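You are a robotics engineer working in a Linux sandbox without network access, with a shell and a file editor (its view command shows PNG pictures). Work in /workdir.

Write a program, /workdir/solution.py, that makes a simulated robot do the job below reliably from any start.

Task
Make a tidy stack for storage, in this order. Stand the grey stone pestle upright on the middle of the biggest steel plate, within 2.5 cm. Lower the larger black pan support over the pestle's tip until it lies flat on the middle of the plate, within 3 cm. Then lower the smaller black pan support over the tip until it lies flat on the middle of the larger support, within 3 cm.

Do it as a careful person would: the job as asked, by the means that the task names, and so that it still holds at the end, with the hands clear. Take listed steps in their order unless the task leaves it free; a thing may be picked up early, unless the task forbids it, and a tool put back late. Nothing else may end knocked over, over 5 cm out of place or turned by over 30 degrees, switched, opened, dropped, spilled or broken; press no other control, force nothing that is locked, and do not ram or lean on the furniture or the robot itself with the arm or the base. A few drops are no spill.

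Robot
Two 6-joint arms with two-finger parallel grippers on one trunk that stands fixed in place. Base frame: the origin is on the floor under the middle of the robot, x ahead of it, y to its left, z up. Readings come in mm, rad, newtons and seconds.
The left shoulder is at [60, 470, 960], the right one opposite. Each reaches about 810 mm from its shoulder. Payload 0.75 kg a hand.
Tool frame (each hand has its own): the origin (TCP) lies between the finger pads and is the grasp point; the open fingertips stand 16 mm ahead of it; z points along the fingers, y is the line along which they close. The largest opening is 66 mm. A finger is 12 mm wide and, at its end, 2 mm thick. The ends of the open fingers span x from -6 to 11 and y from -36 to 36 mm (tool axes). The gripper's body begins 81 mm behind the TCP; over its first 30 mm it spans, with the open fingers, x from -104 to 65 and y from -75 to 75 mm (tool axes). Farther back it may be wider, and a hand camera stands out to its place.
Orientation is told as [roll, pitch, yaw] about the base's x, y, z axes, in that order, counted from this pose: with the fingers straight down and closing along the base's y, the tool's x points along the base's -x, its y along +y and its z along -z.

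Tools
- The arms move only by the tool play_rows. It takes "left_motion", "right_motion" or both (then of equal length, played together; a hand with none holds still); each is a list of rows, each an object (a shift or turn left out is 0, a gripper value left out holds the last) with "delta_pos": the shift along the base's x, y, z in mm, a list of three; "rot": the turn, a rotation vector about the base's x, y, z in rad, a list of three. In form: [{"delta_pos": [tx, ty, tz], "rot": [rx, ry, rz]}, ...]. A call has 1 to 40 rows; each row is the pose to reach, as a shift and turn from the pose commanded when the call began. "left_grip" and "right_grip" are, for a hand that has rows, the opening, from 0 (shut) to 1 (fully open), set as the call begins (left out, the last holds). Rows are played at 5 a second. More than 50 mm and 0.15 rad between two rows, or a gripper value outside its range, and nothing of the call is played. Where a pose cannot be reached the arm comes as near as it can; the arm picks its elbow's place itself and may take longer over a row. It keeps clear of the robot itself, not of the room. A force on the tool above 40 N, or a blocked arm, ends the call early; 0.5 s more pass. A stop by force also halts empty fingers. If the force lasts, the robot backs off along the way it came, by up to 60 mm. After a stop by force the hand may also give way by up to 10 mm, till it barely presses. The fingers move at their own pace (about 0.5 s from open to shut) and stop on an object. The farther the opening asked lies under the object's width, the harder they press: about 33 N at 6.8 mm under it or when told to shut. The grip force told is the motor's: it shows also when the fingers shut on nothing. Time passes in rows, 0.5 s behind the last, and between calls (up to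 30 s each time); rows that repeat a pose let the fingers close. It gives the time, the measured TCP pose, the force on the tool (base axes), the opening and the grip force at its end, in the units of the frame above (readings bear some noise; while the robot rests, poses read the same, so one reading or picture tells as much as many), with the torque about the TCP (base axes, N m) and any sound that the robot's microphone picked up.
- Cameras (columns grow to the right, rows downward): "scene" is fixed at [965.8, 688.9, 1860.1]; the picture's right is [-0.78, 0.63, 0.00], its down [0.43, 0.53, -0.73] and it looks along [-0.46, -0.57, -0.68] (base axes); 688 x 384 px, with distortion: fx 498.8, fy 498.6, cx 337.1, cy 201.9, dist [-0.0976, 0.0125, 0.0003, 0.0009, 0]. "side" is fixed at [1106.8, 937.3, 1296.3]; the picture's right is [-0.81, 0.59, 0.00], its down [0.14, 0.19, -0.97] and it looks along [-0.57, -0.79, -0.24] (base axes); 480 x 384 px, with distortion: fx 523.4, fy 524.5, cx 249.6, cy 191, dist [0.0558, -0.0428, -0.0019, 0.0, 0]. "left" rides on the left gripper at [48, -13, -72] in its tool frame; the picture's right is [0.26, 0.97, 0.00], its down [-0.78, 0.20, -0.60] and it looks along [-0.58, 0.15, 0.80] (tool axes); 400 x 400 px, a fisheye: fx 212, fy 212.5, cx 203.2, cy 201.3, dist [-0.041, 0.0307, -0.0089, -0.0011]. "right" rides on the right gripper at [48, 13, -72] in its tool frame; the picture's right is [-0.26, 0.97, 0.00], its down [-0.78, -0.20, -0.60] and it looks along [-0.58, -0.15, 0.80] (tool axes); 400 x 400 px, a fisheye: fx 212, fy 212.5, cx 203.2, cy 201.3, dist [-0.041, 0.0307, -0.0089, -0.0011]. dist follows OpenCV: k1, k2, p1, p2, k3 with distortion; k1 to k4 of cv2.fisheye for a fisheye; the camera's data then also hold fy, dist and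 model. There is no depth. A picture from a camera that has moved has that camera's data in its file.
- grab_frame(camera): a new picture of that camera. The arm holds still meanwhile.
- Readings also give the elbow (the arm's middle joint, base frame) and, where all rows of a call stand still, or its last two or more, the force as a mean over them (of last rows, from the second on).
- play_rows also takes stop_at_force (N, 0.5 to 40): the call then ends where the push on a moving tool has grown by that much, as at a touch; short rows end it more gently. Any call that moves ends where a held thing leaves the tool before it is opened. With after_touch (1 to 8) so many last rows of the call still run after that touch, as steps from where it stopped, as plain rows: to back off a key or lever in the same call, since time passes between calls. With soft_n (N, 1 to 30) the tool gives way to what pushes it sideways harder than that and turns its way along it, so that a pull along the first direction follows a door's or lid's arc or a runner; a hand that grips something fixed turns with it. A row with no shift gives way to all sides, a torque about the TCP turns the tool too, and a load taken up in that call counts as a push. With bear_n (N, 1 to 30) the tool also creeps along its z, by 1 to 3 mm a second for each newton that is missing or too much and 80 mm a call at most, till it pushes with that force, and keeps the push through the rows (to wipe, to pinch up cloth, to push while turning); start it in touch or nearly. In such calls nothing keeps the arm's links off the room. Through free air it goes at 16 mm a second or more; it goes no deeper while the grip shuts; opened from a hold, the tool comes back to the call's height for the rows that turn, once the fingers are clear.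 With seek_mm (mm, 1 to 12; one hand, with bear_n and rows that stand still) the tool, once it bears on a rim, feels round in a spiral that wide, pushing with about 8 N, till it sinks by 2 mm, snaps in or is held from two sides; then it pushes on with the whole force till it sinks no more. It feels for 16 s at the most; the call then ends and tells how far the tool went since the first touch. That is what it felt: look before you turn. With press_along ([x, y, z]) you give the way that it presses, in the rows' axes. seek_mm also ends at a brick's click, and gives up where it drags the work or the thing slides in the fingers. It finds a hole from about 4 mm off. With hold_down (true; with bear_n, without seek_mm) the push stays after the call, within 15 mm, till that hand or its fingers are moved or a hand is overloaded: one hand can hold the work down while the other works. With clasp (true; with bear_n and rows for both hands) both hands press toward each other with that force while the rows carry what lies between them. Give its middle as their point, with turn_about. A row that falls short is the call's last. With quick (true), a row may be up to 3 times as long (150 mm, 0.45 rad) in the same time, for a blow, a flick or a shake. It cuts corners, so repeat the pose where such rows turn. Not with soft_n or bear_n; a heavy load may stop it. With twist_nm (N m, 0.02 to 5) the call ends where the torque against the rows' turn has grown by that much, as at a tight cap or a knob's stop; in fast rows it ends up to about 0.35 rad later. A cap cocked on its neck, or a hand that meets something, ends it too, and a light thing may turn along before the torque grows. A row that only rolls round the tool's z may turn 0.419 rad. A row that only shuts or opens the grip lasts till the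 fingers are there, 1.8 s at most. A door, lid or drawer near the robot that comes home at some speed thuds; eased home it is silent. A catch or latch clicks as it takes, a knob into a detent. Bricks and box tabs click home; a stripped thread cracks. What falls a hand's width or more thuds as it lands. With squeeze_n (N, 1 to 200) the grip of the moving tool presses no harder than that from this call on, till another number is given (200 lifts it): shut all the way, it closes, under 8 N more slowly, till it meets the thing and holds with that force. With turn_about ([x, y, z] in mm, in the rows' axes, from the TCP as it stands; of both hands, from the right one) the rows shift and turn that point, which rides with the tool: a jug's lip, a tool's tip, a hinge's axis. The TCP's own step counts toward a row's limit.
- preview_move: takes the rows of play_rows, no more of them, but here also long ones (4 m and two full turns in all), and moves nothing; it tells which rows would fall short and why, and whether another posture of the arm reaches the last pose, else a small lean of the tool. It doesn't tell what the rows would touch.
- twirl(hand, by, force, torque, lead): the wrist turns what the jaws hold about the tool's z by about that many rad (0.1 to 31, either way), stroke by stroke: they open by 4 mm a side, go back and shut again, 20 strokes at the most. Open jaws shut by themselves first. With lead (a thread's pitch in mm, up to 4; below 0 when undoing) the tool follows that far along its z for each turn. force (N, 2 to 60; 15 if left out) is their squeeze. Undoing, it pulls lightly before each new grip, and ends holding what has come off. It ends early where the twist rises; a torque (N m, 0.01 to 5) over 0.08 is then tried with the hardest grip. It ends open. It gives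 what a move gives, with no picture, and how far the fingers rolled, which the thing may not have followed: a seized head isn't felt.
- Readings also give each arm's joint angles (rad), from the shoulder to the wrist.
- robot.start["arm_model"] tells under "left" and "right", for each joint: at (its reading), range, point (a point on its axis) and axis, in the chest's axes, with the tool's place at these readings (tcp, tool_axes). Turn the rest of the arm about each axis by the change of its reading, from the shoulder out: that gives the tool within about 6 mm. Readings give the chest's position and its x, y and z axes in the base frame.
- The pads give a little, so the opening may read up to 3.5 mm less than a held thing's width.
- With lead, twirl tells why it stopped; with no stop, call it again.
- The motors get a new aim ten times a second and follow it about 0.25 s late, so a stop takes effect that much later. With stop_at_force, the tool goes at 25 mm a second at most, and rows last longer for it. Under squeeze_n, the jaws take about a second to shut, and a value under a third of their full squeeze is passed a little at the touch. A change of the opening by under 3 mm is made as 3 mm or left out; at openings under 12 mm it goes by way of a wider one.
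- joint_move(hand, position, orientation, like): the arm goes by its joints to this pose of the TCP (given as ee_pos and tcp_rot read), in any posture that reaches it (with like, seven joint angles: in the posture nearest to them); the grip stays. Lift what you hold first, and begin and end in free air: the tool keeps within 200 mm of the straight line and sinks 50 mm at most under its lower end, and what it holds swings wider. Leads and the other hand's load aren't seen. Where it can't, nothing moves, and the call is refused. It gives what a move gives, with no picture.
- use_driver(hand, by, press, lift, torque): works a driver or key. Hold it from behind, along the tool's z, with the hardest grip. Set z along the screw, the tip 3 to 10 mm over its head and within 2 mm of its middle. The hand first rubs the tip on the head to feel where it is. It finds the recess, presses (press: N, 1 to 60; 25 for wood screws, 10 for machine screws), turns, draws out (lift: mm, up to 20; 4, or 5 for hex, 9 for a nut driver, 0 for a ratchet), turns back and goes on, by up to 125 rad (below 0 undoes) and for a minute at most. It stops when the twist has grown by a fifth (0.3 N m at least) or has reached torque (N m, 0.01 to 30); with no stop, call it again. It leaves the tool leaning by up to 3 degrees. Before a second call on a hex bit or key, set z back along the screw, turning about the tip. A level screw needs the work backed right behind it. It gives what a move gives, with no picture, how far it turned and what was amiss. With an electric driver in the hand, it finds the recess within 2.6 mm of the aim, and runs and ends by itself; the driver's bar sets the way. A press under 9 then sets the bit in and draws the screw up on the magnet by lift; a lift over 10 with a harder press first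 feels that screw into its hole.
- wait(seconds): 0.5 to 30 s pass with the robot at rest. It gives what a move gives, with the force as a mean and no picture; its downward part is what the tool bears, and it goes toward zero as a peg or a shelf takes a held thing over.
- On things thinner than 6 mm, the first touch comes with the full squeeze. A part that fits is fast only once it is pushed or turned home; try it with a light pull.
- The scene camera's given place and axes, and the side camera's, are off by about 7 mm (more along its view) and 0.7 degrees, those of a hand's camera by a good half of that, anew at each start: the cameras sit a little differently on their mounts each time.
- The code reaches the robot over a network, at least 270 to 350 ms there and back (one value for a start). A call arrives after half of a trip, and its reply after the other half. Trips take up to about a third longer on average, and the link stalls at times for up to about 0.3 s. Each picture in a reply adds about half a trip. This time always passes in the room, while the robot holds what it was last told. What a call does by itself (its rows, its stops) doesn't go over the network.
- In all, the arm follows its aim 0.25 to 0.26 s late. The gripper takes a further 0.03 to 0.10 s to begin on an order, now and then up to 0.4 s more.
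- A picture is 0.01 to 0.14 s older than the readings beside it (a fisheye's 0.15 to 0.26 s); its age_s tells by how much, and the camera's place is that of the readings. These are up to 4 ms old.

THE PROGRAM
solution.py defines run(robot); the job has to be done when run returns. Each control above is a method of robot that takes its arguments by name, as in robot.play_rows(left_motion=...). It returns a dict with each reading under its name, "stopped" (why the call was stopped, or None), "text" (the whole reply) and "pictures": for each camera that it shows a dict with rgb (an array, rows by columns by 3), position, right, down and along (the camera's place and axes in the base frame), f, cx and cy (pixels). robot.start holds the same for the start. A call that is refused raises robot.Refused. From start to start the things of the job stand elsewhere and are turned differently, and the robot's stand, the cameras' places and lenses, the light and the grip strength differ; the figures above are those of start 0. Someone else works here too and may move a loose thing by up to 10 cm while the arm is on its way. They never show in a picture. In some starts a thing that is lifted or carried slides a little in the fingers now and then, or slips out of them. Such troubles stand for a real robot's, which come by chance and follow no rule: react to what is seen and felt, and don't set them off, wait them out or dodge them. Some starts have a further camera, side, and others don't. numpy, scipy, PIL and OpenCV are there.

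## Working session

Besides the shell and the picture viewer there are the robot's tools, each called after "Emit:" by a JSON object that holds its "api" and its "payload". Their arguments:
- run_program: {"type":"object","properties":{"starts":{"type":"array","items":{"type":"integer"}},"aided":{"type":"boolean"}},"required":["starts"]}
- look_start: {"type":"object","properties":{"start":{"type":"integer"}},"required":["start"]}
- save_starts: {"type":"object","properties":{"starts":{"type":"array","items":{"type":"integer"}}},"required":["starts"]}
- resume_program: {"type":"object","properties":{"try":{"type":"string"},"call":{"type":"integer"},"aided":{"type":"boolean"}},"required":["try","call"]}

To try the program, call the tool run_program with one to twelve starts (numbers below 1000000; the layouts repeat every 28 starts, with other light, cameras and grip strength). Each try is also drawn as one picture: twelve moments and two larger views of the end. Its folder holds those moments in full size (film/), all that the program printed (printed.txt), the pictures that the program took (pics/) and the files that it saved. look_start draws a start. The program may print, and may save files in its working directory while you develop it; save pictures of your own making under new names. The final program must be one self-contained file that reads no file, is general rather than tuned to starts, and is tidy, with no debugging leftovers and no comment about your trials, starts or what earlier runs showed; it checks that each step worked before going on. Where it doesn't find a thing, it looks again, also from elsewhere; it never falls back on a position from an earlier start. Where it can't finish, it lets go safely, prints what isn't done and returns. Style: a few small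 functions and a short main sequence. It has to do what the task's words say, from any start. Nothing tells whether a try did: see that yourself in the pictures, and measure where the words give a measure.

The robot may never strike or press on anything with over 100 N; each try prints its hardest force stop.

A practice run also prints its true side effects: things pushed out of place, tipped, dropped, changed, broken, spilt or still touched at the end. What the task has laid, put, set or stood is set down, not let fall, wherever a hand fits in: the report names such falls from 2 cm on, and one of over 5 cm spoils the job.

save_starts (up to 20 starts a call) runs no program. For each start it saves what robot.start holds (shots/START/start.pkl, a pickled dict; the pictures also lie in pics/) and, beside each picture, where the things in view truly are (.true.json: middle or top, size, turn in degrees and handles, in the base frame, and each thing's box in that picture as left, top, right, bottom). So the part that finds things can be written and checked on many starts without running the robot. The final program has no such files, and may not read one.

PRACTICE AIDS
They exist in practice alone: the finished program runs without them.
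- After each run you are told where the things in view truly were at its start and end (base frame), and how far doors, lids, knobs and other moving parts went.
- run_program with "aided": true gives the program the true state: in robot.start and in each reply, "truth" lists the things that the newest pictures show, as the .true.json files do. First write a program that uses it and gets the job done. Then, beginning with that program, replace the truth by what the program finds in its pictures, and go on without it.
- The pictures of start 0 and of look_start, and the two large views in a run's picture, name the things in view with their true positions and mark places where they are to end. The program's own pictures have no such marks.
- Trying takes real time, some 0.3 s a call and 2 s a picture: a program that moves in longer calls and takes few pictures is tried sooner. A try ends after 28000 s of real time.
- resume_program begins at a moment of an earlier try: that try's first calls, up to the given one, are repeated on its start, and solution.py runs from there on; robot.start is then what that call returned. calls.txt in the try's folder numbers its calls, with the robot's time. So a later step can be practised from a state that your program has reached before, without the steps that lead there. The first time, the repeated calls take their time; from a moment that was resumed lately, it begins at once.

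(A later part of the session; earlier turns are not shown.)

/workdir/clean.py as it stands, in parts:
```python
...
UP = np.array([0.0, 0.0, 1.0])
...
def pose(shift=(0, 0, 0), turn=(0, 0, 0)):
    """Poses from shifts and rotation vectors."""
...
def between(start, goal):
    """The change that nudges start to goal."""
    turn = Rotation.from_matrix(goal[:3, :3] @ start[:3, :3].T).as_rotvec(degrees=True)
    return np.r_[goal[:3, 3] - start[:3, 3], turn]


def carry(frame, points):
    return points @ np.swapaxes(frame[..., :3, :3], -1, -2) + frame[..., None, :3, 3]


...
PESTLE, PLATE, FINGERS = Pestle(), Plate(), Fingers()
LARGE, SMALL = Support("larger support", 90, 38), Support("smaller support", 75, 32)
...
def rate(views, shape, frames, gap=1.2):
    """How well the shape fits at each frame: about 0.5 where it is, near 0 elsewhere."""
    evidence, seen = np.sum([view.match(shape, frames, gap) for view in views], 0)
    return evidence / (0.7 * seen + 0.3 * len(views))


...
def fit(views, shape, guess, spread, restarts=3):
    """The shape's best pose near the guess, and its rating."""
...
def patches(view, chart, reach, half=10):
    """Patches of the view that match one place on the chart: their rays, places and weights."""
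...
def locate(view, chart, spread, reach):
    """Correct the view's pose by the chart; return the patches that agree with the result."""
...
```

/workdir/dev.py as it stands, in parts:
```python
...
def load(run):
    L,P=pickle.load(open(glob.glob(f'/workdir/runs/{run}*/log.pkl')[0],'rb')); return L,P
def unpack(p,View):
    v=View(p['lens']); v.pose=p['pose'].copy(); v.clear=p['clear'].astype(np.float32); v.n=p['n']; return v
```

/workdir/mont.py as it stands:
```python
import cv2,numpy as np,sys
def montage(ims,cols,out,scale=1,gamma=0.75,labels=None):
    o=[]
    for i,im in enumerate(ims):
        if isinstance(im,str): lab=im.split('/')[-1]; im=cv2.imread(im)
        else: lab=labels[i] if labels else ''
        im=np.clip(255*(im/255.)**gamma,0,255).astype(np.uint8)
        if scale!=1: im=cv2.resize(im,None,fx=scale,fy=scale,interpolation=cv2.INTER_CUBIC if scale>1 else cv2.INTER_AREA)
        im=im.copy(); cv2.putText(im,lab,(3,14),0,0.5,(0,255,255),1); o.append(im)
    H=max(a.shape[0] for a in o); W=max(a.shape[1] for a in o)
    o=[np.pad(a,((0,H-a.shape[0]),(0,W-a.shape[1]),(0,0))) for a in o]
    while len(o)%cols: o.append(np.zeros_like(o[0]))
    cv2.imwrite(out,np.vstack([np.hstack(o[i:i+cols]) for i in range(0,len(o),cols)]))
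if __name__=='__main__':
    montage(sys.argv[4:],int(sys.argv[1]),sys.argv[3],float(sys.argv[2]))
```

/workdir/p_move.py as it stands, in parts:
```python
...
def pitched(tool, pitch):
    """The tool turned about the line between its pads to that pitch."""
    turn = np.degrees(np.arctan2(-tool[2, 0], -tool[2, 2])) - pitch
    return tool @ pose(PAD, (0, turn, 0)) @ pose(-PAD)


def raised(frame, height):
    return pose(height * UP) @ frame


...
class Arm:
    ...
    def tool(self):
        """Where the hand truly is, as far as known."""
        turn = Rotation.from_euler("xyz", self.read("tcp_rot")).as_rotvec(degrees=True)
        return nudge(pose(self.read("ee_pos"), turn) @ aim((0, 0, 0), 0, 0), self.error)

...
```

```bash
cd /workdir && awk '/^\[102\]/,/^\[131\]/' runs/016_start8/printed.txt | grep -v "locate\|^      " | cut -c1-200; python3 pl.py 0 | sed -n '9p;23p'
```

```text
[102] t=227.0 left n=7 d=[0. 0. 0.] r=[0. 0. 0.] -> [428.9, 327.1, 886.0] F=[-9.9, 8.4, 1.4] w=9.7 gf=17.8 q=[ 40. -41. 102. 141.] {'squeeze_n': 18, 'left_grip': 0}   
[103] t=230.2 left n=12 d=[  0.   0. 115.] r=[0. 0. 0.] -> [430.6, 324.5, 982.1] F=[0.3, 1.1, -11.5] w=9.8 gf=18.3 q=[ 40. -44. 113. 129.]    
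[104] t=231.7 left n=3 d=[0. 0. 0.] r=[0. 0. 0.] -> [430.9, 324.5, 982.8] F=[3.3, -2.9, -9.8] w=9.8 gf=17.9 q=[ 40. -45. 113. 129.] {'squeeze_n': 200, 'left_grip': 0}   
[105] t=234.1 left n=12 d=[ -2.    2.3 138. ] r=[ 9.  -1.9 -0.1] -> [434.4, 324.2, 1083.9] F=[0.7, 1.0, -11.0] w=9.8 gf=18.7 q=[ 41. -57. 125. 115.]   OUT-OF-REACH 
[106] t=235.2 left n=4 d=[-5.5  2.6 36.9] r=[ 2.4 -0.4  0.5] -> [433.9, 324.9, 1089.1] F=[10.0, -8.4, -6.4] w=9.8 gf=18.9 q=[ 41. -58. 125. 115.]   OUT-OF-REACH 
[107] t=236.3 left n=4 d=[-5.   1.9 31.7] r=[ 2.3 -0.2  1. ] -> [433.9, 325.6, 1092.3] F=[11.7, -9.2, -5.3] w=9.8 gf=17.8 q=[ 41. -58. 125. 114.]   OUT-OF-REACH 
[108] t=237.3 left n=4 d=[-5.   1.2 28.5] r=[2.2 0.  1.1] -> [433.0, 326.7, 1096.2] F=[17.1, -15.1, -1.7] w=9.8 gf=18.4 q=[ 41. -59. 125. 114.]   OUT-OF-REACH 
[109] t=238.4 left n=3 d=[-4.1  0.1 24.6] r=[2.3 0.3 1.3] -> [432.8, 327.9, 1098.3] F=[17.7, -15.2, -0.7] w=9.8 gf=18.5 q=[ 41. -59. 126. 114.]   OUT-OF-REACH 
Setback: the left hand did not get where it should
[110] t=239.7 left n=6 d=[ 0.   0.  37.5] r=[0. 0. 0.] -> [433.2, 328.9, 1101.3] F=[9.0, -6.9, -6.1] w=9.8 gf=17.8 q=[ 41. -60. 126. 113.]   OUT-OF-REACH 
[111] t=240.9 left n=5 d=[-0.4 -1.  34.5] r=[-0.5 -0.3  0.4] -> [433.0, 330.1, 1105.3] F=[4.8, -4.3, -9.3] w=9.8 gf=18.1 q=[ 41. -60. 126. 112.]   OUT-OF-REACH 
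[112] t=242.1 left n=5 d=[-0.2 -2.2 30.5] r=[-0.5 -0.3  0.6] -> [433.1, 330.3, 1108.2] F=[-0.1, -1.4, -10.1] w=9.8 gf=17.9 q=[ 41. -60. 126. 112.]   OUT-OF-REACH 
[113] t=243.4 left n=4 d=[-0.3 -2.4 27.6] r=[-0.4 -0.3  0.8] -> [433.5, 331.1, 1113.5] F=[0.6, -0.1, -11.1] w=9.8 gf=18.2 q=[ 41. -61. 126. 111.]   OUT-OF-REACH 
[114] t=244.6 left n=4 d=[-0.7 -3.2 22.3] r=[-0.2 -0.2  1.2] -> [433.5, 332.4, 1119.0] F=[3.2, -2.5, -9.3] w=9.8 gf=18.0 q=[ 41. -61. 126. 110.]   OUT-OF-REACH 
Setback: the left hand did not get where it should
[115] t=245.9 left n=3 d=[ 0.   0.  16.8] r=[0. 0. 0.] -> [435.1, 333.2, 1125.5] F=[0.2, 0.9, -12.2] w=9.8 gf=17.8 q=[ 41. -62. 126. 109.]   OUT-OF-REACH 
[116] t=247.1 left n=3 d=[-1.6 -0.8 10.3] r=[0.3 0.1 0.4] -> [433.9, 335.3, 1130.7] F=[13.0, -12.2, -2.5] w=9.8 gf=18.2 q=[ 41. -63. 126. 108.]   OUT-OF-REACH 
[117] t=248.1 left n=2 d=[-0.4 -2.9  5.1] r=[0.5 0.4 0.5] -> [433.9, 335.4, 1131.0] F=[11.2, -9.4, -4.6] w=9.8 gf=18.4 q=[ 41. -63. 126. 108.]   OUT-OF-REACH 
[118] t=249.2 left n=3 d=[ -5.   -8.6 -10.2] r=[2.5 1.1 3.2] -> [433.6, 335.9, 1130.8] F=[16.9, -15.6, 0.5] w=9.8 gf=17.8 q=[ 41. -63. 126. 109.]   OUT-OF-REACH 
[119] t=250.3 left n=3 d=[ -4.7  -9.1 -10. ] r=[2.2 1.1 3.3] -> [433.3, 336.2, 1129.8] F=[17.1, -15.6, 1.1] w=9.8 gf=17.8 q=[ 41. -63. 126. 109.]   OUT-OF-REACH 
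[120] t=251.3 left n=3 d=[-4.4 -9.4 -9. ] r=[2.  1.2 3.2] -> [433.2, 336.8, 1127.8] F=[15.7, -14.5, 1.7] w=9.8 gf=18.0 q=[ 41. -63. 125. 109.]   OUT-OF-REACH 
[121] t=252.4 left n=3 d=[ -4.3 -10.   -7. ] r=[1.8 1.3 3. ] -> [432.5, 336.6, 1128.2] F=[5.1, -2.4, -6.1] w=9.8 gf=18.2 q=[ 41. -63. 126. 109.]   OUT-OF-REACH 
[122] t=253.4 left n=3 d=[-3.6 -9.8 -7.4] r=[1.7 1.3 3. ] -> [432.3, 336.7, 1127.9] F=[13.9, -11.4, 1.0] w=9.8 gf=18.1 q=[ 41. -63. 126. 110.]   OUT-OF-REACH 
[123] t=255.9 left n=8 d=[ -3.4  -9.9 -62.1] r=[1.7 1.6 2.8] -> [424.3, 330.3, 1076.1] F=[1.6, -2.3, 2.0] w=9.8 gf=17.6 q=[ 42. -57. 124. 121.]    
[124] t=257.4 left n=3 d=[  4.6  -3.5 -10.3] r=[0.8 1.6 0.1] -> [428.1, 326.7, 1062.7] F=[-12.0, 10.3, -3.9] w=9.8 gf=18.2 q=[ 42. -56. 124. 120.]    
[125] t=259.8 left n=8 d=[  0.8   0.1 -56.9] r=[-0.2 -0.6  0.3] -> [428.7, 326.1, 1009.2] F=[2.0, -3.7, 2.7] w=9.8 gf=18.2 q=[ 42. -52. 120. 129.]    
[126] t=262.1 left n=7 d=[  0.2   0.7 -54.1] r=[-0.   0.6 -0.2] -> [428.5, 327.1, 956.0] F=[1.8, -3.2, 1.3] w=9.8 gf=17.8 q=[ 41. -49. 115. 135.]    
[127] t=264.7 left n=9 d=[  0.4  -0.  -70.7] r=[-10.   -0.3  -0.2] -> [429.1, 326.8, 888.3] F=[3.8, -6.8, 5.5] w=9.8 gf=18.8 q=[ 40. -42. 102. 141.]    
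[128] t=267.4 left n=3 d=[0. 0. 0.] r=[0. 0. 0.] -> [429.1, 326.7, 888.4] F=[-1.0, 0.4, 0.3] w=65.9 gf=0.2 q=[ 40. -42. 102. 141.] {'squeeze_n': 200, 'left_grip': 1}   
[129] t=270.3 left n=10 d=[  1.6 -62.   47.5] r=[0. 0. 0.] -> [430.3, 268.6, 931.1] F=[-13.2, 15.4, -0.1] w=65.9 gf=0.1 q=[ 45. -41. 114. 136.]    
[130] t=272.1 left n=9 d=[  0.    0.  164.7] r=[0. 0. 0.] -> [432.8, 265.8, 1018.0] F=[-1.3, 1.4, -8.1] w=65.9 gf=0.0 q=[ 45. -47. 126. 123.]   OUT-OF-REACH 
[131] t=273.2 left n=5 d=[-2.5  2.8 77.8] r=[-1.5 -1.7  0.3] -> [432.7, 266.3, 1024.2] F=[6.6, -5.6, -4.6] w=65.9 gf=0.0 q=[ 45. -47. 126. 123.]   OUT-OF-REACH 
 8 |l h   7 r494 j  65,70 c0.0 99>h-30 j  49,19 r537 91 |r h -59 r422 j -56,85 c0.0 99>h 25 j -95,24 r523 99 |l h  92 r496 j  43,105 c0.0 60>h-20 j  84,28 r523 99
22 |r h   2 r497 j -66,67 c0.0 99>h 20 j -62,26 r527 89 |r h  73 r338 j  59,79 c0.0 99>h  5 j -81,44 r536 99 |l h  49 r382 j  54,85 c0.0 99>h-30 j  79,19 r541 99
```

```bash
cd /workdir && cat dev.py | head -60 && cat > ch.py <<'E'
import glob,pickle,sys
from dev import *; from clean import *
np.set_printoptions(precision=0,suppress=True,linewidth=200)
SH={s.name:s for s in(PESTLE,PLATE,LARGE,SMALL)}
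def cases(pats):
  for pat in pats:
    for f in sorted(glob.glob(f'runs/{pat}*/log.pkl')):
        L,P=pickle.load(open(f,'rb')); off=None; side=None; ns={}
        for i,e in enumerate(L):
            if e[0]=='locate': ns[e[2]]=e[4]
            if e[0]=='search' and e[2]=='plate' and off is None: off=np.r_[e[5][:2,3]-e[7][0]['centre'][:2],0]
            if e[0]=='call' and e[2]=='play_rows': side='left' if 'left_motion' in e[3] else 'right'; w=e[4][side+'_width']
            if e[0]=='fit' and e[2] in SH and len(e[3])==3 and L[i-1][0]=='locate' and w<40 and e[7] and e[7][1]>=e[1]-3 and e[2]!='plate':
                own=1 if side=='left' else 2
                yield f,e,P,own,ns[e[3][own]],off
def err(e,frame,off):
    t=e[7][0]; hh={'pestle':76}.get(e[2],18.5)
    return carry(frame,hh*UP[None])[0]-t['centre']-off
if __name__=='__main__':
    last=None
    for f,e,P,own,n,off in cases(sys.argv[1:]):
        if (f,e[2])!=last: print('\n',f[5:-8],e[2][:5],end=' '); last=f,e[2]
        print(f"| n{n} r{e[6]:.2f} {err(e,e[5],off)}",end='')
E
python3 ch.py 015 016 | sed 's/\. / /g; s/\.\]/]/g; s/  */ /g' | cut -c1-190
```

```text
import pickle,json,glob,cv2,numpy as np
from mont import montage
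from lib0 import draw,big
from scipy.spatial.transform import Rotation
np.set_printoptions(suppress=True,linewidth=200)
def start(s): return pickle.load(open(f'/workdir/shots/{s}/start.pkl','rb'))
def truth(s):
    T={}
    for f in glob.glob(f'/workdir/shots/{s}/pics/*.true.json'):
        for t in json.load(open(f))['things']: T[t['name']]=t
    return T
def tool(d,h):
    T=np.eye(4); T[:3,:3]=Rotation.from_euler('xyz',d[h+'_tcp_rot']).as_matrix()@np.diag([-1,1,-1]); T[:3,3]=d[h+'_ee_pos']; return T
def overlay(im,view,shape,frame,col=(0,255,0),S=2):
    loc=np.linalg.inv(view.pose)@frame; eye=np.linalg.inv(loc)[None,None,:3,3]
    P=shape.outline(eye)[0].reshape(-1,3); draw(im,view.pixels(P@loc[:3,:3].T+loc[:3,3]),col,S); return im
def load(run):
    L,P=pickle.load(open(glob.glob(f'/workdir/runs/{run}*/log.pkl')[0],'rb')); return L,P
def unpack(p,View):
    v=View(p['lens']); v.pose=p['pose'].copy(); v.clear=p['clear'].astype(np.float32); v.n=p['n']; return v

 015_start1 pestl | n179 r0.43 [ 5 -4 -4]| n73 r0.43 [ 0 -0 -5]| n64 r0.43 [ 0 -0 -8]| n0 r0.44 [ 1 -1 -3]
 015_start1 large | n141 r0.40 [ 3 3 -5]| n91 r0.37 [ 1 -2 -6]| n70 r0.41 [ 0 -1 -4]| n30 r0.37 [ 0 -2 -3]| n0 r0.40 [ 0 -0 -0]
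 015_start1 small | n313 r0.41 [ 4 -5 -5]| n79 r0.44 [ 1 -2 -5]| n75 r0.48 [ 1 -1 -3]| n21 r0.39 [ 1 -0 -2]| n0 r0.38 [ 0 0 -3]
 015_start2 pestl | n195 r0.36 [ 4 -3 -3]| n46 r0.45 [ 2 -2 -2]| n44 r0.46 [ 1 -1 -4]| n0 r0.44 [ 2 -2 -4]
 015_start2 large | n144 r0.47 [ 8 1 -3]| n101 r0.39 [ 1 -2 -3]| n80 r0.41 [ 2 -2 -1]| n49 r0.38 [ 2 -0 -1]| n0 r0.37 [ 1 0 -1]
 015_start2 small | n363 r0.38 [ 3 -6 -3]| n71 r0.43 [ 1 -1 -3]| n38 r0.37 [ 2 1 -2]| n0 r0.37 [ 1 -1 -2]| n0 r0.33 [ 2 -1 -2]
 015_start3 pestl | n176 r0.38 [ 5 1 -2]| n26 r0.44 [-1 0 -3]| n36 r0.44 [-1 0 -4]| n22 r0.42 [ 0 1 -5]
 015_start3 large | n115 r0.38 [ 1 5 -4]| n37 r0.27 [-1 -1 -3]| n48 r0.34 [-1 0 -2]| n21 r0.33 [-1 2 -3]| n0 r0.36 [-0 1 -0]
 015_start3 small | n82 r0.36 [ 4 -4 -4]| n32 r0.31 [ 0 -1 -3]| n0 r0.29 [-1 -0 0]| n0 r0.26 [ 1 -2 1]| n0 r0.18 [ 4 -3 6]
 015_start4 pestl | n210 r0.39 [ 1 -2 -2]| n0 r0.42 [ 3 -1 -6]| n0 r0.41 [ 2 -1 -5]| n0 r0.45 [ 1 -1 -7]
 015_start4 large | n159 r0.39 [ 4 1 -1]| n75 r0.42 [ 2 -1 -1]| n69 r0.48 [ 0 -1 1]| n37 r0.45 [ 1 -0 1]| n0 r0.46 [2 1 2]
 015_start4 small | n224 r0.39 [ 2 -1 -1]| n69 r0.38 [ 3 -0 -2]| n54 r0.46 [ 1 -0 0]| n0 r0.36 [ 1 -1 1]| n0 r0.26 [ 1 -2 1]
 015_start5 pestl | n195 r0.32 [ 3 -0 4]| n50 r0.46 [ 1 -1 -2]| n58 r0.43 [ 1 -2 -2]
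 015_start6 pestl | n206 r0.42 [ 1 0 -1]| n34 r0.47 [ 1 -1 -1]| n200 r0.43 [ 1 1 -1]| n28 r0.47 [ 1 -1 -4]| n30 r0.50 [ 1 0 -5]| n0 r0.48 [ 0 -0 -4]
 015_start6 large | n198 r0.39 [ 0 -1 0]| n40 r0.35 [ 0 -2 2]| n52 r0.38 [ 0 0 -1]| n37 r0.36 [ 1 -0 -1]| n0 r0.37 [ 0 -0 -2]
 015_start6 small | n116 r0.37 [ 1 -0 -2]| n57 r0.39 [-0 0 0]| n39 r0.41 [-0 2 -1]| n0 r0.35 [-0 1 -0]| n0 r0.33 [-1 -1 -1]
 016_start17 pestl | n173 r0.39 [ 0 -4 -3]| n47 r0.41 [-1 -0 -4]| n40 r0.40 [-2 -0 -3]| n30 r0.38 [-1 -2 -5]
 016_start17 large | n72 r0.32 [ 4 1 -2]| n45 r0.38 [-1 -2 -4]| n49 r0.42 [-1 -1 -4]| n38 r0.39 [-1 -0 -1]| n0 r0.32 [-1 -0 2]
 016_start17 small | n250 r0.35 [-2 -6 -5]| n60 r0.41 [-2 -1 -3]| n51 r0.37 [-1 -1 -2]| n28 r0.33 [-1 -1 -1]| n0 r0.28 [-1 -1 -1]
 016_start18 pestl | n119 r0.43 [ 1 1 -1]| n93 r0.45 [-1 1 -3]| n97 r0.45 [ 0 1 -4]| n81 r0.49 [-0 0 -4]
 016_start18 large | n31 r0.33 [-0 1 -2]| n0 r0.23 [-5 3 -6]| n0 r0.21 [-6 4 -6]| n0 r0.19 [-6 6 -5]| n0 r0.18 [-6 5 -7]
 016_start18 small | n280 r0.40 [ 2 1 -2]| n0 r0.26 [-2 1 -4]| n32 r0.45 [-0 0 0]| n0 r0.37 [-0 1 -1]| n0 r0.28 [ 0 0 -1]
 016_start19 pestl | n253 r0.40 [ 7 -1 -3]| n0 r0.26 [ -5 -8 -24]| n0 r0.28 [ -2 -0 -18]| n0 r0.36 [-1 2 -9]
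 016_start19 large | n167 r0.31 [ 2 7 -4]| n81 r0.32 [-1 -1 -5]| n75 r0.38 [-0 -0 -3]| n38 r0.34 [-0 0 -1]| n0 r0.38 [ 0 -0 0]
 016_start19 small | n291 r0.30 [ 4 -3 -5]| n34 r0.41 [ 1 1 -5]| n59 r0.43 [ 1 1 -4]| n26 r0.32 [ 1 -0 -3]| n0 r0.21 [ 0 -0 -1]
 016_start20 pestl | n180 r0.41 [-0 -1 -4]| n42 r0.43 [ 0 1 -4]| n37 r0.44 [ 0 1 -3]| n31 r0.47 [ 0 -0 -2]
 016_start20 large | n0 r0.33 [-1 0 -5]| n62 r0.43 [-1 0 -3]| n56 r0.42 [ 1 -0 -2]| n43 r0.40 [-0 0 -1]| n0 r0.37 [-0 1 1]
 016_start20 small | n179 r0.38 [ 1 -2 -4]| n56 r0.37 [ 0 0 -2]| n49 r0.42 [ 0 -0 0]| n28 r0.36 [ 1 -0 -1]| n0 r0.32 [ 0 -1 -0]
 016_start22 pestl | n206 r0.42 [ 5 1 -2]| n66 r0.46 [ 1 1 -1]| n81 r0.45 [ 1 1 -2]| n51 r0.45 [ 3 1 -1]
 016_start22 large | n217 r0.31 [ 2 6 -3]| n0 r0.10 [ -1 9 -23]| n226 r0.33 [ 1 7 -2]| n0 r0.00 [20 16 33]| n214 r0.31 [ 2 7 -3]| n0 r0.15 [-15 9 -23]| n37 r0.33 [ 1 -1 -1]| n0 r0.30 [1 1 0]
 016_start22 small | n296 r0.23 [ 6 -2 -3]| n39 r0.36 [ 1 -0 -2]| n44 r0.41 [ 1 0 -2]| n25 r0.29 [ 0 -0 -0]| n0 r0.24 [-0 -0 -1]
 016_start24 pestl | n230 r0.43 [1 2 1]| n0 r0.43 [-1 2 1]| n0 r0.42 [0 2 3]| n0 r0.39 [-1 3 1]
 016_start24 large | n0 r0.32 [-1 2 -2]| n0 r0.24 [-3 1 -3]| n0 r0.35 [-2 1 -2]| n0 r0.32 [-1 1 -2]| n0 r0.33 [-2 1 -1]
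 016_start24 small | n262 r0.27 [ 3 1 -2]| n21 r0.43 [ 1 1 -1]| n0 r0.44 [ 1 0 -0]| n0 r0.37 [ 0 1 -0]| n0 r0.31 [-0 1 -2]
 016_start5 pestl | n162 r0.41 [ 3 0 -1]| n37 r0.44 [-0 -0 -1]| n42 r0.43 [ 1 -1 -2]| n31 r0.40 [ 0 0 -1]
 016_start5 large | n94 r0.23 [ 1 2 -4]| n30 r0.36 [-1 -1 -3]| n34 r0.38 [-0 -1 -2]| n0 r0.37 [ 0 -0 -0]| n0 r0.38 [0 0 2]
 016_start5 small | n167 r0.34 [ 4 -3 -5]| n41 r0.34 [ 0 -1 -3]| n36 r0.36 [-2 -4 -3]| n24 r0.30 [-1 -3 -1]| n0 r0.28 [-1 -3 -2]
 016_start7 pestl | n184 r0.27 [ 11 -4 -17]| n27 r0.44 [ 1 -0 -7]| n0 r0.46 [ 1 -0 -6]| n0 r0.46 [ 3 0 -1]
 016_start8 pestl | n175 r0.45 [ 2 -2 -5]| n0 r0.39 [ 4 3 -9]| n0 r0.36 [ 4 3 -10]| n0 r0.38 [ 4 3 -8]
 016_start8 large | n134 r0.29 [ 6 5 -3]| n49 r0.26 [ 1 -1 -5]| n53 r0.40 [ 1 -1 -2]| n37 r0.33 [ 2 -1 -2]| n0 r0.27 [ 0 -2 -2]
 016_start8 small | n221 r0.23 [ 5 -7 -3]| n28 r0.34 [ 1 -3 -4]| n22 r0.38 [ 1 -2 -3]| n0 r0.30 [ 1 -2 -3]| n0 r0.24 [-0 -1 -3]
 016_start9 pestl | n114 r0.45 [ 4 -0 -2]| n0 r0.38 [ 0 -1 -4]| n0 r0.37 [-1 -2 -5]| n0 r0.39 [ 1 -3 -2]
 016_start9 large | n140 r0.36 [ 4 -0 -2]| n0 r0.24 [-0 -1 -0]| n30 r0.34 [ 1 -0 0]| n21 r0.36 [-0 0 -1]| n0 r0.30 [ 1 -0 -2]
 016_start9 small | n114 r0.35 [ 1 -2 -2]| n0 r0.30 [ 2 0 -0]| n0 r0.32 [ 2 0 -1]| n0 r0.27 [1 0 1]| n0 r0.26 [ 0 -1 -0]
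```

```bash
cd /workdir && cat > ch2.py <<'E'
from ch import *
import time
def mounts(f):
    L,P=pickle.load(open(f,'rb'))
    fg=[e for e in L if e[0]=='fit' and e[2]=='fingers']
    return [None]+[inv(e[5])@P[e[3][0]]['pose'] for e in fg]
last=None; M={}; rows=[]
for f,e,P,own,n,off in cases(sys.argv[1:]):
    if f not in M: M[f]=mounts(f)
    vs=[unpack(P[k],View) for k in e[3]]; sh=SH[e[2]]; tool=vs[own].pose@inv(M[f][own])
    first=(f,e[2])!=last
    if first: hold=inv(e[4])@tool; last=f,e[2]
    slides=(0,8,16,24) if sh is PESTLE else (0,)
    holds=[raised(h,s) for s in slides for h in (hold,*(pitched(hold,p) for p in range(40,112,2)))]
    G=tool@inv(holds); o=[vs[own]]; others=[v for v in vs if v is not vs[own]]
    a,ra=fit(o,sh,G[np.argmax(rate(o,sh,G,2.5))],(2,2,2,2,2,2),2)
    b,rb=fit(others,sh,a,(8,8,8,1,1,1))
    hold=inv(a)@tool
    rows.append((f[5:-8],e[1],e[2][:5],n,e[6],ra,rb,err(e,e[5],off),err(e,a,off),err(e,b,off),first))
pickle.dump(rows,open(f'ch2_{sys.argv[1]}.pkl','wb'))
E
(python3 ch2.py 015 016_start5 016_start7 016_start8 016_start9 & python3 ch2.py 016_start1 016_start2; wait) ; cat > ch3.py <<'E'
import pickle,glob,numpy as np
np.set_printoptions(precision=0,suppress=True,linewidth=200)
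R=[r for f in glob.glob('ch2_*.pkl') for r in pickle.load(open(f,'rb'))]
for nm in ('pestl','large','small'):
  for lab,sel in (('first',lambda r:r[10]),('located',lambda r:not r[10] and r[3]>0),('not',lambda r:not r[10] and r[3]==0)):
    S=[r for r in R if r[2]==nm and sel(r)]
    rms=lambda k:np.sqrt(np.mean([r[k]**2 for r in S],0)).round(1).tolist(); mx=lambda k:round(max(np.linalg.norm(r[k]) for r in S))
    print(nm,lab,len(S),'old',rms(7),mx(7),'own',rms(8),mx(8),'two',rms(9),mx(9),'min ra',round(min(r[5] for r in S),2),'min rb',round(min(r[6] for r in S),2))
for r in R:
    if np.linalg.norm(r[9])>10 or r[6]<0.2 or r[5]<0.2: print(r[0],r[1],r[2],r[3],'%.2f %.2f %.2f'%r[4:7],*r[7:])
E
python3 ch3.py
```

```text
pestl first 16 old [4.3, 2.2, 5.1] 21 own [7.4, 2.5, 12.1] 47 two [6.0, 3.1, 10.9] 43 min ra 0.22 min rb 0.26
pestl located 29 old [1.1, 0.9, 3.7] 8 own [5.7, 2.8, 14.7] 43 two [4.9, 3.3, 16.9] 54 min ra 0.23 min rb 0.27
pestl not 20 old [2.2, 2.6, 8.6] 25 own [7.9, 6.6, 16.5] 56 two [2.3, 2.0, 14.6] 51 min ra 0.21 min rb 0.28
large first 14 old [3.3, 3.3, 3.2] 8 own [3.7, 3.2, 3.1] 8 two [3.3, 4.1, 7.6] 20 min ra 0.34 min rb 0.12
large located 34 old [1.0, 2.0, 2.6] 8 own [1.9, 2.1, 3.0] 10 two [1.4, 1.9, 3.1] 11 min ra 0.25 min rb 0.24
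large not 26 old [5.4, 4.5, 9.4] 42 own [4.7, 3.8, 6.9] 24 two [6.1, 3.5, 8.0] 36 min ra 0.06 min rb 0.09
small first 14 old [3.4, 3.8, 3.5] 10 own [3.8, 3.0, 3.6] 9 two [2.1, 3.4, 4.8] 11 min ra 0.31 min rb 0.15
small located 29 old [1.2, 1.4, 2.5] 5 own [2.7, 2.1, 3.0] 8 two [1.1, 1.1, 2.4] 5 min ra 0.17 min rb 0.29
small not 27 old [1.3, 1.2, 1.9] 8 own [4.3, 2.3, 3.0] 9 two [0.8, 1.0, 1.4] 3 min ra 0.2 min rb 0.27
016_start18 71 large 0 0.23 0.46 0.24 [-5.  3. -6.] [-10.   2.  -5.] [-10.   9. -11.] False
016_start19 77 large 167 0.31 0.38 0.32 [ 2.  7. -4.] [ 2.  6. -4.] [ -5.   6. -13.] True
016_start20 26 pestl 180 0.41 0.42 0.46 [-0. -1. -4.] [-0. -1. -4.] [ -2.   3. -10.] True
016_start22 28 pestl 206 0.42 0.32 0.44 [ 5.  1. -2.] [ 1.  1. -0.] [10. -2.  2.] True
016_start22 34 pestl 66 0.46 0.48 0.42 [ 1.  1. -1.] [-0.  1. -0.] [ -5.   3. -10.] False
016_start22 39 pestl 81 0.45 0.50 0.44 [ 1.  1. -2.] [-0.  1. -1.] [-7.  4. -8.] False
016_start22 65 large 217 0.31 0.44 0.26 [ 2.  6. -3.] [ 2.  7. -3.] [-5.  4. -9.] True
016_start22 71 large 0 0.10 0.45 0.22 [ -1.   9. -23.] [ -1.  10. -22.] [-21.  10. -26.] False
016_start22 100 large 226 0.33 0.50 0.24 [ 1.  7. -2.] [ 1.  7. -2.] [-5.  6. -8.] False
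016_start22 107 large 0 0.00 0.06 0.09 [20. 16. 33.] [ 9. 11.  5.] [-0. -5. -8.] False
016_start22 135 large 214 0.31 0.48 0.24 [ 2.  7. -3.] [ 2.  6. -2.] [-3.  6. -8.] False
016_start22 142 large 0 0.15 0.46 0.24 [-15.   9. -23.] [ -3.   9. -22.] [-21.   9. -28.] False
016_start22 200 small 25 0.29 0.17 0.40 [ 0. -0. -0.] [-2. -2.  1.] [-0. -0. -1.] False
016_start24 39 pestl 0 0.39 0.51 0.39 [-1.  3.  1.] [3. 4. 3.] [ -7.   5. -10.] False
016_start24 64 large 0 0.32 0.53 0.19 [-1.  2. -2.] [-1.  2. -2.] [-0.  3. -1.] True
015_start1 55 large 141 0.40 0.54 0.44 [ 3.  3. -5.] [ 5.  1. -5.] [ -8.  10. -16.] True
015_start2 109 large 144 0.47 0.56 0.43 [ 8.  1. -3.] [ 8.  1. -3.] [  2.   1. -11.] True
015_start3 23 pestl 176 0.38 0.22 0.35 [ 5.  1. -2.] [ 11.  -1. -26.] [ -1.   3. -10.] True
015_start3 28 pestl 26 0.44 0.23 0.28 [-1.  0. -3.] [ 16.  -5. -38.] [ 20.  -2. -49.] False
015_start3 34 pestl 36 0.44 0.24 0.28 [-1.  0. -4.] [ 13.  -4. -39.] [ 14.   2. -52.] False
015_start3 39 pestl 22 0.42 0.23 0.29 [ 0.  1. -5.] [ 14.  -3. -40.] [ -2.  11. -27.] False
015_start3 60 large 115 0.38 0.34 0.43 [ 1.  5. -4.] [ 2.  5. -4.] [-4.  6. -7.] True
016_start5 63 large 94 0.23 0.49 0.12 [ 1.  2. -4.] [ 2.  1. -4.] [-1.  2. -5.] True
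016_start5 104 small 167 0.34 0.41 0.32 [ 4. -3. -5.] [ 5. -3. -5.] [ 1. -7. -8.] True
016_start7 23 pestl 184 0.27 0.26 0.26 [ 11.  -4. -17.] [ 25.  -6. -40.] [ 19.  -2. -39.] True
016_start7 27 pestl 27 0.44 0.23 0.27 [ 1. -0. -7.] [ 15. -12. -39.] [ -1.   3. -40.] False
016_start7 31 pestl 0 0.46 0.21 0.28 [ 1. -0. -6.] [ 19. -14. -43.] [ -5.   1. -33.] False
016_start7 36 pestl 0 0.46 0.21 0.28 [ 3.  0. -1.] [ 23. -15. -49.] [ -4.  -4. -51.] False
016_start8 176 small 221 0.23 0.44 0.15 [ 5. -7. -3.] [ 4. -4. -4.] [ 2. -7. -6.] True
```

```bash
cd /workdir && cat > ch4.py <<'E'
from ch import *
np.set_printoptions(precision=1)
for f,e,P,own,n,off in cases(sys.argv[1:]):
    p=P[e[3][own]]
    if n or p['pose'][2,3]-860<125: continue
    out=[]
    for d in (-4,4,0):
        v=unpack(p,View); g=v.pose.copy(); v.pose=g@pose(turn=(d,0,0))
        npat=len(patches(v,P['chart'],25)[0])
        r=locate(v,P['chart'],(8,8,6,2.5,2.5,2.5),25)
        out.append(f"{d}: {npat}/{len(r[0])} {between(g,v.pose) if len(r[0]) else ''}")
    print(f[5:-8],e[1],e[2][:5],f"z{p['pose'][2,3]-860:.0f}",err(e,e[5],off).round(),*out)
E
(python3 ch4.py 015 016_start5 016_start7 016_start8 016_start9 > a.txt & python3 ch4.py 016_start1 016_start2 > b.txt; wait); cat a.txt b.txt | sed 's/  */ /g' | cut -c1-170
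```

```text
015_start1 33 pestl z141 [ 1. -1. -3.] -4: 89/0 4: 101/0 0: 125/0 
015_start2 58 pestl z153 [ 2. -2. -4.] -4: 63/0 4: 116/0 0: 114/0 
015_start2 163 small z128 [ 1. -1. -2.] -4: 65/0 4: 69/0 0: 83/0 
015_start3 113 small z180 [-1. -0. 0.] -4: 25/0 4: 102/0 0: 85/0 
015_start4 26 pestl z183 [ 3. -1. -6.] -4: 129/43 [ 2.4 1. 4.3 -1.2 -0.9 -0.3] 4: 132/0 0: 143/0 
015_start4 31 pestl z181 [ 2. -1. -5.] -4: 129/44 [ 2.4 1.1 4.5 -1.2 -0.7 -0.4] 4: 165/0 0: 163/23 [ -0. -24.9 2.9 1.5 -1.2 3. ]
015_start4 37 pestl z131 [ 1. -1. -7.] -4: 104/0 4: 120/0 0: 139/0 
015_start4 117 small z130 [ 1. -1. 1.] -4: 54/0 4: 88/0 0: 125/0 
015_start6 73 pestl z154 [ 0. -0. -4.] -4: 66/0 4: 111/0 0: 112/0 
015_start6 150 small z127 [-0. 1. -0.] -4: 51/0 4: 79/0 0: 81/0 
016_start5 76 large z128 [ 0. -0. -0.] -4: 48/0 4: 86/0 0: 89/0 
016_start7 31 pestl z151 [ 1. -0. -6.] -4: 77/0 4: 140/0 0: 122/0 
016_start8 32 pestl z160 [ 4. 3. -9.] -4: 86/0 4: 111/0 0: 84/0 
016_start8 37 pestl z166 [ 4. 3. -10.] -4: 81/0 4: 121/0 0: 118/0 
016_start8 42 pestl z140 [ 4. 3. -8.] -4: 98/0 4: 120/0 0: 117/0 
016_start9 31 pestl z150 [ 0. -1. -4.] -4: 61/0 4: 70/0 0: 89/0 
016_start9 36 pestl z157 [-1. -2. -5.] -4: 61/0 4: 94/0 0: 73/0 
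016_start9 41 pestl z132 [ 1. -3. -2.] -4: 65/0 4: 78/0 0: 68/0 
016_start9 68 large z248 [-0. -1. -0.] -4: 29/0 4: 73/0 0: 87/0 
016_start9 116 small z249 [ 2. 0. -0.] -4: 13/0 4: 74/0 0: 71/0 
016_start9 120 small z187 [ 2. 0. -1.] -4: 43/0 4: 81/0 0: 90/0 
016_start9 124 small z130 [1. 0. 1.] -4: 63/0 4: 97/0 0: 67/0 
016_start18 71 large z252 [-5. 3. -6.] -4: 23/0 4: 45/0 0: 12/0 
016_start18 75 large z192 [-6. 4. -6.] -4: 98/0 4: 71/0 0: 57/0 
016_start18 79 large z129 [-6. 6. -5.] -4: 90/0 4: 127/0 0: 97/0 
016_start18 113 small z244 [-2. 1. -4.] -4: 52/0 4: 79/0 0: 87/0 
016_start18 121 small z127 [-0. 1. -1.] -4: 79/0 4: 94/0 0: 114/0 
016_start19 29 pestl z147 [ -5. -8. -24.] -4: 180/90 [ 0.2 4.9 12.2 -1.8 -4.3 2.9] 4: 123/0 0: 139/0 
016_start19 33 pestl z159 [ -2. -0. -18.] -4: 243/132 [-0.7 4. 10.8 -1.8 -4.3 2.5] 4: 153/0 0: 145/0 
016_start20 68 large z237 [-1. 0. -5.] -4: 103/0 4: 133/0 0: 116/0 
016_start22 71 large z238 [ -1. 9. -23.] -4: 22/0 4: 59/0 0: 25/0 
016_start22 107 large z238 [20. 16. 33.] -4: 31/0 4: 64/0 0: 48/0 
016_start22 142 large z238 [-15. 9. -23.] -4: 35/0 4: 49/0 0: 32/0 
016_start22 154 large z128 [1. 1. 0.] -4: 68/0 4: 112/0 0: 122/0 
016_start24 32 pestl z145 [-1. 2. 1.] -4: 93/0 4: 114/0 0: 163/0 
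016_start24 35 pestl z145 [0. 2. 3.] -4: 85/0 4: 129/0 0: 148/0 
016_start24 64 large z241 [-1. 2. -2.] -4: 23/0 4: 19/0 0: 34/0 
016_start24 69 large z249 [-3. 1. -3.] -4: 26/0 4: 39/0 0: 53/0 
016_start24 73 large z187 [-2. 1. -2.] -4: 64/0 4: 92/0 0: 90/0 
016_start24 77 large z129 [-1. 1. -2.] -4: 81/0 4: 109/0 0: 89/0 
016_start24 112 small z189 [ 1. 0. -0.] -4: 30/0 4: 84/0 0: 99/0 
016_start24 116 small z128 [ 0. 1. -0.] -4: 64/0 4: 71/0 0: 98/0 
```

```bash
cd /workdir && cat > sl.py <<'E'
import glob,pickle,sys
from dev import *; from clean import *
NM={'stone pestle':'P','middle pan support':'L','near pan support':'S'}
for pat in sys.argv[1:]:
  for f in sorted(glob.glob(f'runs/{pat}*/log.pkl')):
    L,P=pickle.load(open(f,'rb')); out=''; held=None
    for e in L:
        if e[0]=='call' and e[2]=='play_rows':
            h='left' if 'left_motion' in e[3] else 'right'; r=e[4]; t=tool(r,h); g=e[3].get(h+'_grip')
            T={NM[x['name']]:x for x in r.get('truth') or [] if x['name'] in NM}
            if g==0 and held is None and T:
                held=min(T,key=lambda k:norm(np.array(T[k]['centre'])-t[:3,3])); ref=None; hand=h; out+=f' || {held}:'
            if held and h==hand and held in T:
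                if g==1: held=None; continue
                if r['stopped']: out+=' STOP'; continue
                c=np.array(T[held]['centre'])
                if held=='P':
                    d=t[2,3]-c[2]; ref=d if ref is None else ref; v=round(d-ref)
                else: v=round(T[held].get('tilt',0)+np.degrees(np.arccos(-t[2,2]))-62)
                if not out.endswith(f' {v}') and c[2]>(955 if held=='P' else 945): out+=f' {v}'
    print(f[5:-8],out)
E
python3 sl.py 014 015 016 | cut -c1-210
```

```text
014_start0  || P: -1 -2 1 2 3 || L: 28 25 26 || S: 24 23 28 29
015_start1  || P: 2 1 -2 -1 -2 || L: 21 22 21 22 || S: 36 37 36 35 34
015_start2  || P: STOP || P: 1 0 1 2 || L: STOP || L: STOP || L: 32 || S: 29 28 32
015_start3  || P: -1 -2 -4 -5 -4 -3 || L: 22 21 22 21 22 || S: 21 22 23
015_start4  || P: 0 -1 -9 -8 -7 -8 || L: 22 23 22 23 || S: 31 30 29 30
015_start5  || P: STOP || P: 22 19 18 20 18 STOP 19 STOP 18 29 26
015_start6  || P: 0 3 0 1 0 || P: 0 2 3 2 3 2 || L: 22 || S: 27 28 27 28 27
016_start10 
016_start13  || P: STOP || P: STOP
016_start17  || P: 1 0 2 1 2 || L: 24 22 20 21 23 24 || S: STOP || S: STOP || S: 27 26 27 28 27
016_start18  || P: 1 -4 -3 || L: 27 28 29 || S: 29 30 29 28
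016_start19  || P: -3 -22 -20 -19 || L: 22 STOP || L: 24 26 || S: 30 29 26 27 28 29
016_start20  || P: -2 -3 -2 || L: 28 27 26 27 26 28 27 || S: 28 27 28 29
016_start22  || P: 31 37 36 37 || L: 32 33 31 28 43 42 43 || L: 34 35 39 38 43 54 53 52 || L: 30 31 30 29 30 33 || S: 31 32 35 34 33 32
016_start24  || P: -1 -3 -2 || L: 25 24 25 || S: 25 24 26
016_start5  || P: -1 -2 -4 || L: 28 31 30 31 || S: 27 26 30 32 31 30
016_start7  || P: -2 0 1 || L: 30 STOP
016_start8  || P: 1 2 13 12 || L: 19 24 27 31 36 || S: 24 25 24 26 || S: 24 29 28 27 28
016_start9  || P: -1 0 || L: 24 30 31 35 || S: 26 25 26
```

```bash
cd /workdir && cat > mv.py <<'E'
import glob,pickle,sys
import numpy as np
for pat in sys.argv[1:]:
  for f in sorted(glob.glob(f'runs/{pat}*/log.pkl')):
    L,P=pickle.load(open(f,'rb')); last={}; hands={}; w={'left':66,'right':66}; out=[]; pw=66
    for e in L:
        if e[0]!='call': continue
        r=e[4]; before=dict(hands); pw=min(w.values())
        for h in w:
            if h+'_ee_pos' in r: hands[h]=np.array(r[h+'_ee_pos']); w[h]=r[h+'_width']
        for t in r.get('truth') or []:
            if 'centre' not in t: continue
            c=np.array(t['centre']); n=t['name']
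            if n in last and np.linalg.norm(c-last[n])>12 and min(w.values())>60 and pw>60:
                out.append(f"[{e[1]}] {n} {last[n]}->{c} hand dist {min(np.linalg.norm(last[n]-p) for p in before.values()):.0f}->{min(np.linalg.norm(last[n]-p) for p in hands.values()):.0f}")
            last[n]=c
    if out: print(f[5:-8],*out[:4],sep='\n   ')
E
python3 mv.py 01 | cut -c1-200
```

```text
Traceback (most recent call last):
  File "/workdir/mv.py", line 15, in <module>
    out.append(f"[{e[1]}] {n} {last[n]}->{c} hand dist {min(np.linalg.norm(last[n]-p) for p in before.values()):.0f}->{min(np.linalg.norm(last[n]-p) for p in hands.values()):.0f}")
                                                        ~~~^^^^^^^^^^^^^^^^^^^^^^^^^^^^^^^^^^^^^^^^^^^^^^^^^^^^
ValueError: min() iterable argument is empty
```

```bash
cd /workdir && sed -i "s/hands={};/hands={'left':np.zeros(3)};/" mv.py && python3 mv.py 01 | cut -c1-200
```

```text
010_start0
   [1] sweet lime half [635. 205. 878.]->[645. 270. 878.] hand dist 1103->400
   [1] sweet lime half [645. 270. 878.]->[700. 230. 878.] hand dist 1122->403
   [2] sweet lime half [700. 230. 878.]->[635. 205. 878.] hand dist 450->450
   [2] sweet lime half [635. 205. 878.]->[645. 270. 878.] hand dist 400->400
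011_start0
   [1] sweet lime half [635. 205. 878.]->[645. 270. 878.] hand dist 1103->399
   [1] sweet lime half [645. 270. 878.]->[700. 230. 878.] hand dist 1122->402
   [2] sweet lime half [700. 230. 878.]->[635. 205. 878.] hand dist 449->449
   [2] sweet lime half [635. 205. 878.]->[645. 270. 878.] hand dist 399->399
012_start0
   [1] sweet lime half [635. 205. 878.]->[645. 270. 878.] hand dist 1103->400
   [1] sweet lime half [645. 270. 878.]->[700. 230. 878.] hand dist 1122->403
   [2] sweet lime half [700. 230. 878.]->[635. 205. 878.] hand dist 450->450
   [2] sweet lime half [635. 205. 878.]->[645. 270. 878.] hand dist 400->400
013_start0
   [1] sweet lime half [635. 205. 878.]->[645. 270. 878.] hand dist 1103->400
   [1] sweet lime half [645. 270. 878.]->[700. 230. 878.] hand dist 1122->403
   [2] sweet lime half [700. 230. 878.]->[635. 205. 878.] hand dist 450->450
   [2] sweet lime half [635. 205. 878.]->[645. 270. 878.] hand dist 400->400
014_start0
   [1] sweet lime half [635. 205. 878.]->[645. 270. 878.] hand dist 1103->400
   [1] sweet lime half [645. 270. 878.]->[700. 230. 878.] hand dist 1122->402
   [2] sweet lime half [700. 230. 878.]->[635. 205. 878.] hand dist 449->449
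   [2] sweet lime half [635. 205. 878.]->[645. 270. 878.] hand dist 400->400
015_start1
   [1] sweet lime half [635. 205. 878.]->[645. 270. 878.] hand dist 1103->400
   [2] sweet lime half [645. 270. 878.]->[635. 205. 878.] hand dist 403->403
   [2] sweet lime half [635. 205. 878.]->[645. 270. 878.] hand dist 400->400
   [3] sweet lime half [645. 270. 878.]->[635. 205. 878.] hand dist 403->403
015_start2
   [1] sweet lime half [635. 205. 878.]->[645. 270. 878.] hand dist 1103->399
   [2] sweet lime half [645. 270. 878.]->[635. 205. 878.] hand dist 402->402
   [2] sweet lime half [635. 205. 878.]->[645. 270. 878.] hand dist 399->399
   [3] sweet lime half [645. 270. 878.]->[635. 205. 878.] hand dist 402->402
015_start3
   [1] sweet lime half [635. 255. 878.]->[645. 320. 878.] hand dist 1113->394
   [1] sweet lime half [645. 320. 878.]->[700. 280. 878.] hand dist 1135->405
   [2] sweet lime half [700. 280. 878.]->[635. 255. 878.] hand dist 447->447
   [2] sweet lime half [635. 255. 878.]->[645. 320. 878.] hand dist 394->394
015_start4
   [1] sweet lime half [635. 205. 878.]->[645. 270. 878.] hand dist 1103->399
   [2] sweet lime half [645. 270. 878.]->[635. 205. 878.] hand dist 402->402
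   [2] sweet lime half [635. 205. 878.]->[645. 270. 878.] hand dist 399->400
   [3] sweet lime half [645. 270. 878.]->[635. 205. 878.] hand dist 402->402
015_start5
   [1] sweet lime half [695. 220. 878.]->[685. 155. 878.] hand dist 1141->446
   [2] sweet lime half [685. 155. 878.]->[695. 220. 878.] hand dist 449->450
   [2] sweet lime half [695. 220. 878.]->[685. 155. 878.] hand dist 446->446
   [3] sweet lime half [685. 155. 878.]->[695. 220. 878.] hand dist 450->450
015_start6
   [1] sweet lime half [635. 205. 878.]->[645. 270. 878.] hand dist 1103->400
   [2] sweet lime half [645. 270. 878.]->[635. 205. 878.] hand dist 403->403
   [2] sweet lime half [635. 205. 878.]->[645. 270. 878.] hand dist 400->400
   [3] sweet lime half [645. 270. 878.]->[635. 205. 878.] hand dist 403->403
016_start10
   [1] sweet lime half [635. 255. 878.]->[645. 320. 878.] hand dist 1113->393
   [1] sweet lime half [645. 320. 878.]->[700. 280. 878.] hand dist 1135->404
   [2] sweet lime half [700. 280. 878.]->[635. 255. 878.] hand dist 446->446
   [2] sweet lime half [635. 255. 878.]->[645. 320. 878.] hand dist 393->393
016_start13
   [1] sweet lime half [635. 205. 878.]->[645. 270. 878.] hand dist 1103->405
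   [2] sweet lime half [645. 270. 878.]->[635. 205. 878.] hand dist 408->408
   [2] sweet lime half [635. 205. 878.]->[645. 270. 878.] hand dist 405->405
   [3] sweet lime half [645. 270. 878.]->[635. 205. 878.] hand dist 408->408
016_start17
   [1] sweet lime half [635. 255. 878.]->[645. 320. 878.] hand dist 1113->394
   [1] sweet lime half [645. 320. 878.]->[700. 280. 878.] hand dist 1135->405
   [2] sweet lime half [700. 280. 878.]->[635. 255. 878.] hand dist 447->447
   [2] sweet lime half [635. 255. 878.]->[645. 320. 878.] hand dist 394->394
016_start18
   [1] sweet lime half [645. 220. 878.]->[635. 155. 878.] hand dist 1111->406
   [2] sweet lime half [635. 155. 878.]->[645. 220. 878.] hand dist 411->411
   [2] sweet lime half [645. 220. 878.]->[635. 155. 878.] hand dist 406->406
   [3] sweet lime half [635. 155. 878.]->[645. 220. 878.] hand dist 411->411
016_start19
   [1] sweet lime half [645. 220. 878.]->[635. 155. 878.] hand dist 1111->404
   [2] sweet lime half [635. 155. 878.]->[645. 220. 878.] hand dist 409->409
   [2] sweet lime half [645. 220. 878.]->[635. 155. 878.] hand dist 404->404
   [3] sweet lime half [635. 155. 878.]->[645. 220. 878.] hand dist 409->409
016_start20
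   [1] sweet lime half [635. 255. 878.]->[645. 320. 878.] hand dist 1113->401
   [2] sweet lime half [645. 320. 878.]->[635. 255. 878.] hand dist 411->411
   [2] sweet lime half [635. 255. 878.]->[645. 320. 878.] hand dist 401->401
   [3] sweet lime half [645. 320. 878.]->[635. 255. 878.] hand dist 411->411
016_start22
   [1] sweet lime half [645. 220. 878.]->[635. 155. 878.] hand dist 1111->406
   [2] sweet lime half [635. 155. 878.]->[645. 220. 878.] hand dist 411->411
   [2] sweet lime half [645. 220. 878.]->[635. 155. 878.] hand dist 406->406
   [3] sweet lime half [635. 155. 878.]->[645. 220. 878.] hand dist 411->411
016_start24
   [1] sweet lime half [645. 220. 878.]->[635. 155. 878.] hand dist 1111->405
   [2] sweet lime half [635. 155. 878.]->[645. 220. 878.] hand dist 410->410
   [2] sweet lime half [645. 220. 878.]->[635. 155. 878.] hand dist 405->405
   [3] sweet lime half [635. 155. 878.]->[645. 220. 878.] hand dist 410->410
016_start5
   [1] sweet lime half [695. 220. 878.]->[685. 155. 878.] hand dist 1141->446
   [2] sweet lime half [685. 155. 878.]->[695. 220. 878.] hand dist 449->450
   [11] sweet lime half [695. 220. 878.]->[685. 155. 878.] hand dist 448->439
   [11] sweet lime half [685. 155. 878.]->[695. 220. 878.] hand dist 452->398
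016_start7
   [1] sweet lime half [635. 205. 878.]->[645. 270. 878.] hand dist 1103->399
   [2] sweet lime half [645. 270. 878.]->[635. 205. 878.] hand dist 402->402
   [2] sweet lime half [635. 205. 878.]->[645. 270. 878.] hand dist 399->400
   [3] sweet lime half [645. 270. 878.]->[635. 205. 878.] hand dist 402->402
016_start8
   [1] sweet lime half [635. 205. 878.]->[645. 270. 878.] hand dist 1103->399
   [1] sweet lime half [645. 270. 878.]->[700. 230. 878.] hand dist 1122->402
   [2] sweet lime half [700. 230. 878.]->[635. 205. 878.] hand dist 449->449
   [2] sweet lime half [635. 205. 878.]->[645. 270. 878.] hand dist 399->399
016_start9
   [1] sweet lime half [635. 205. 878.]->[645. 270. 878.] hand dist 1103->399
   [2] sweet lime half [645. 270. 878.]->[635. 205. 878.] hand dist 402->402
   [2] sweet lime half [635. 205. 878.]->[645. 270. 878.] hand dist 399->400
   [3] sweet lime half [645. 270. 878.]->[635. 205. 878.] hand dist 402->402
```

```bash
cd /workdir && sed -i "s/if 'centre' not in t: continue/if t['name'] not in ('stone pestle','steel dinner plate','middle pan support','near pan support'): continue/" mv.py && python3 mv.py 01 | cut -c1-200 | head -30
```

```text
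016_start22
   [166] stone pestle [569. -40. 940.]->[557. -44. 940.] hand dist 84->129
   [166] steel dinner plate [570. -40. 872.]->[558. -44. 872.] hand dist 60->124
   [166] middle pan support [576. -47. 882.]->[548. -52. 882.] hand dist 62->127
```

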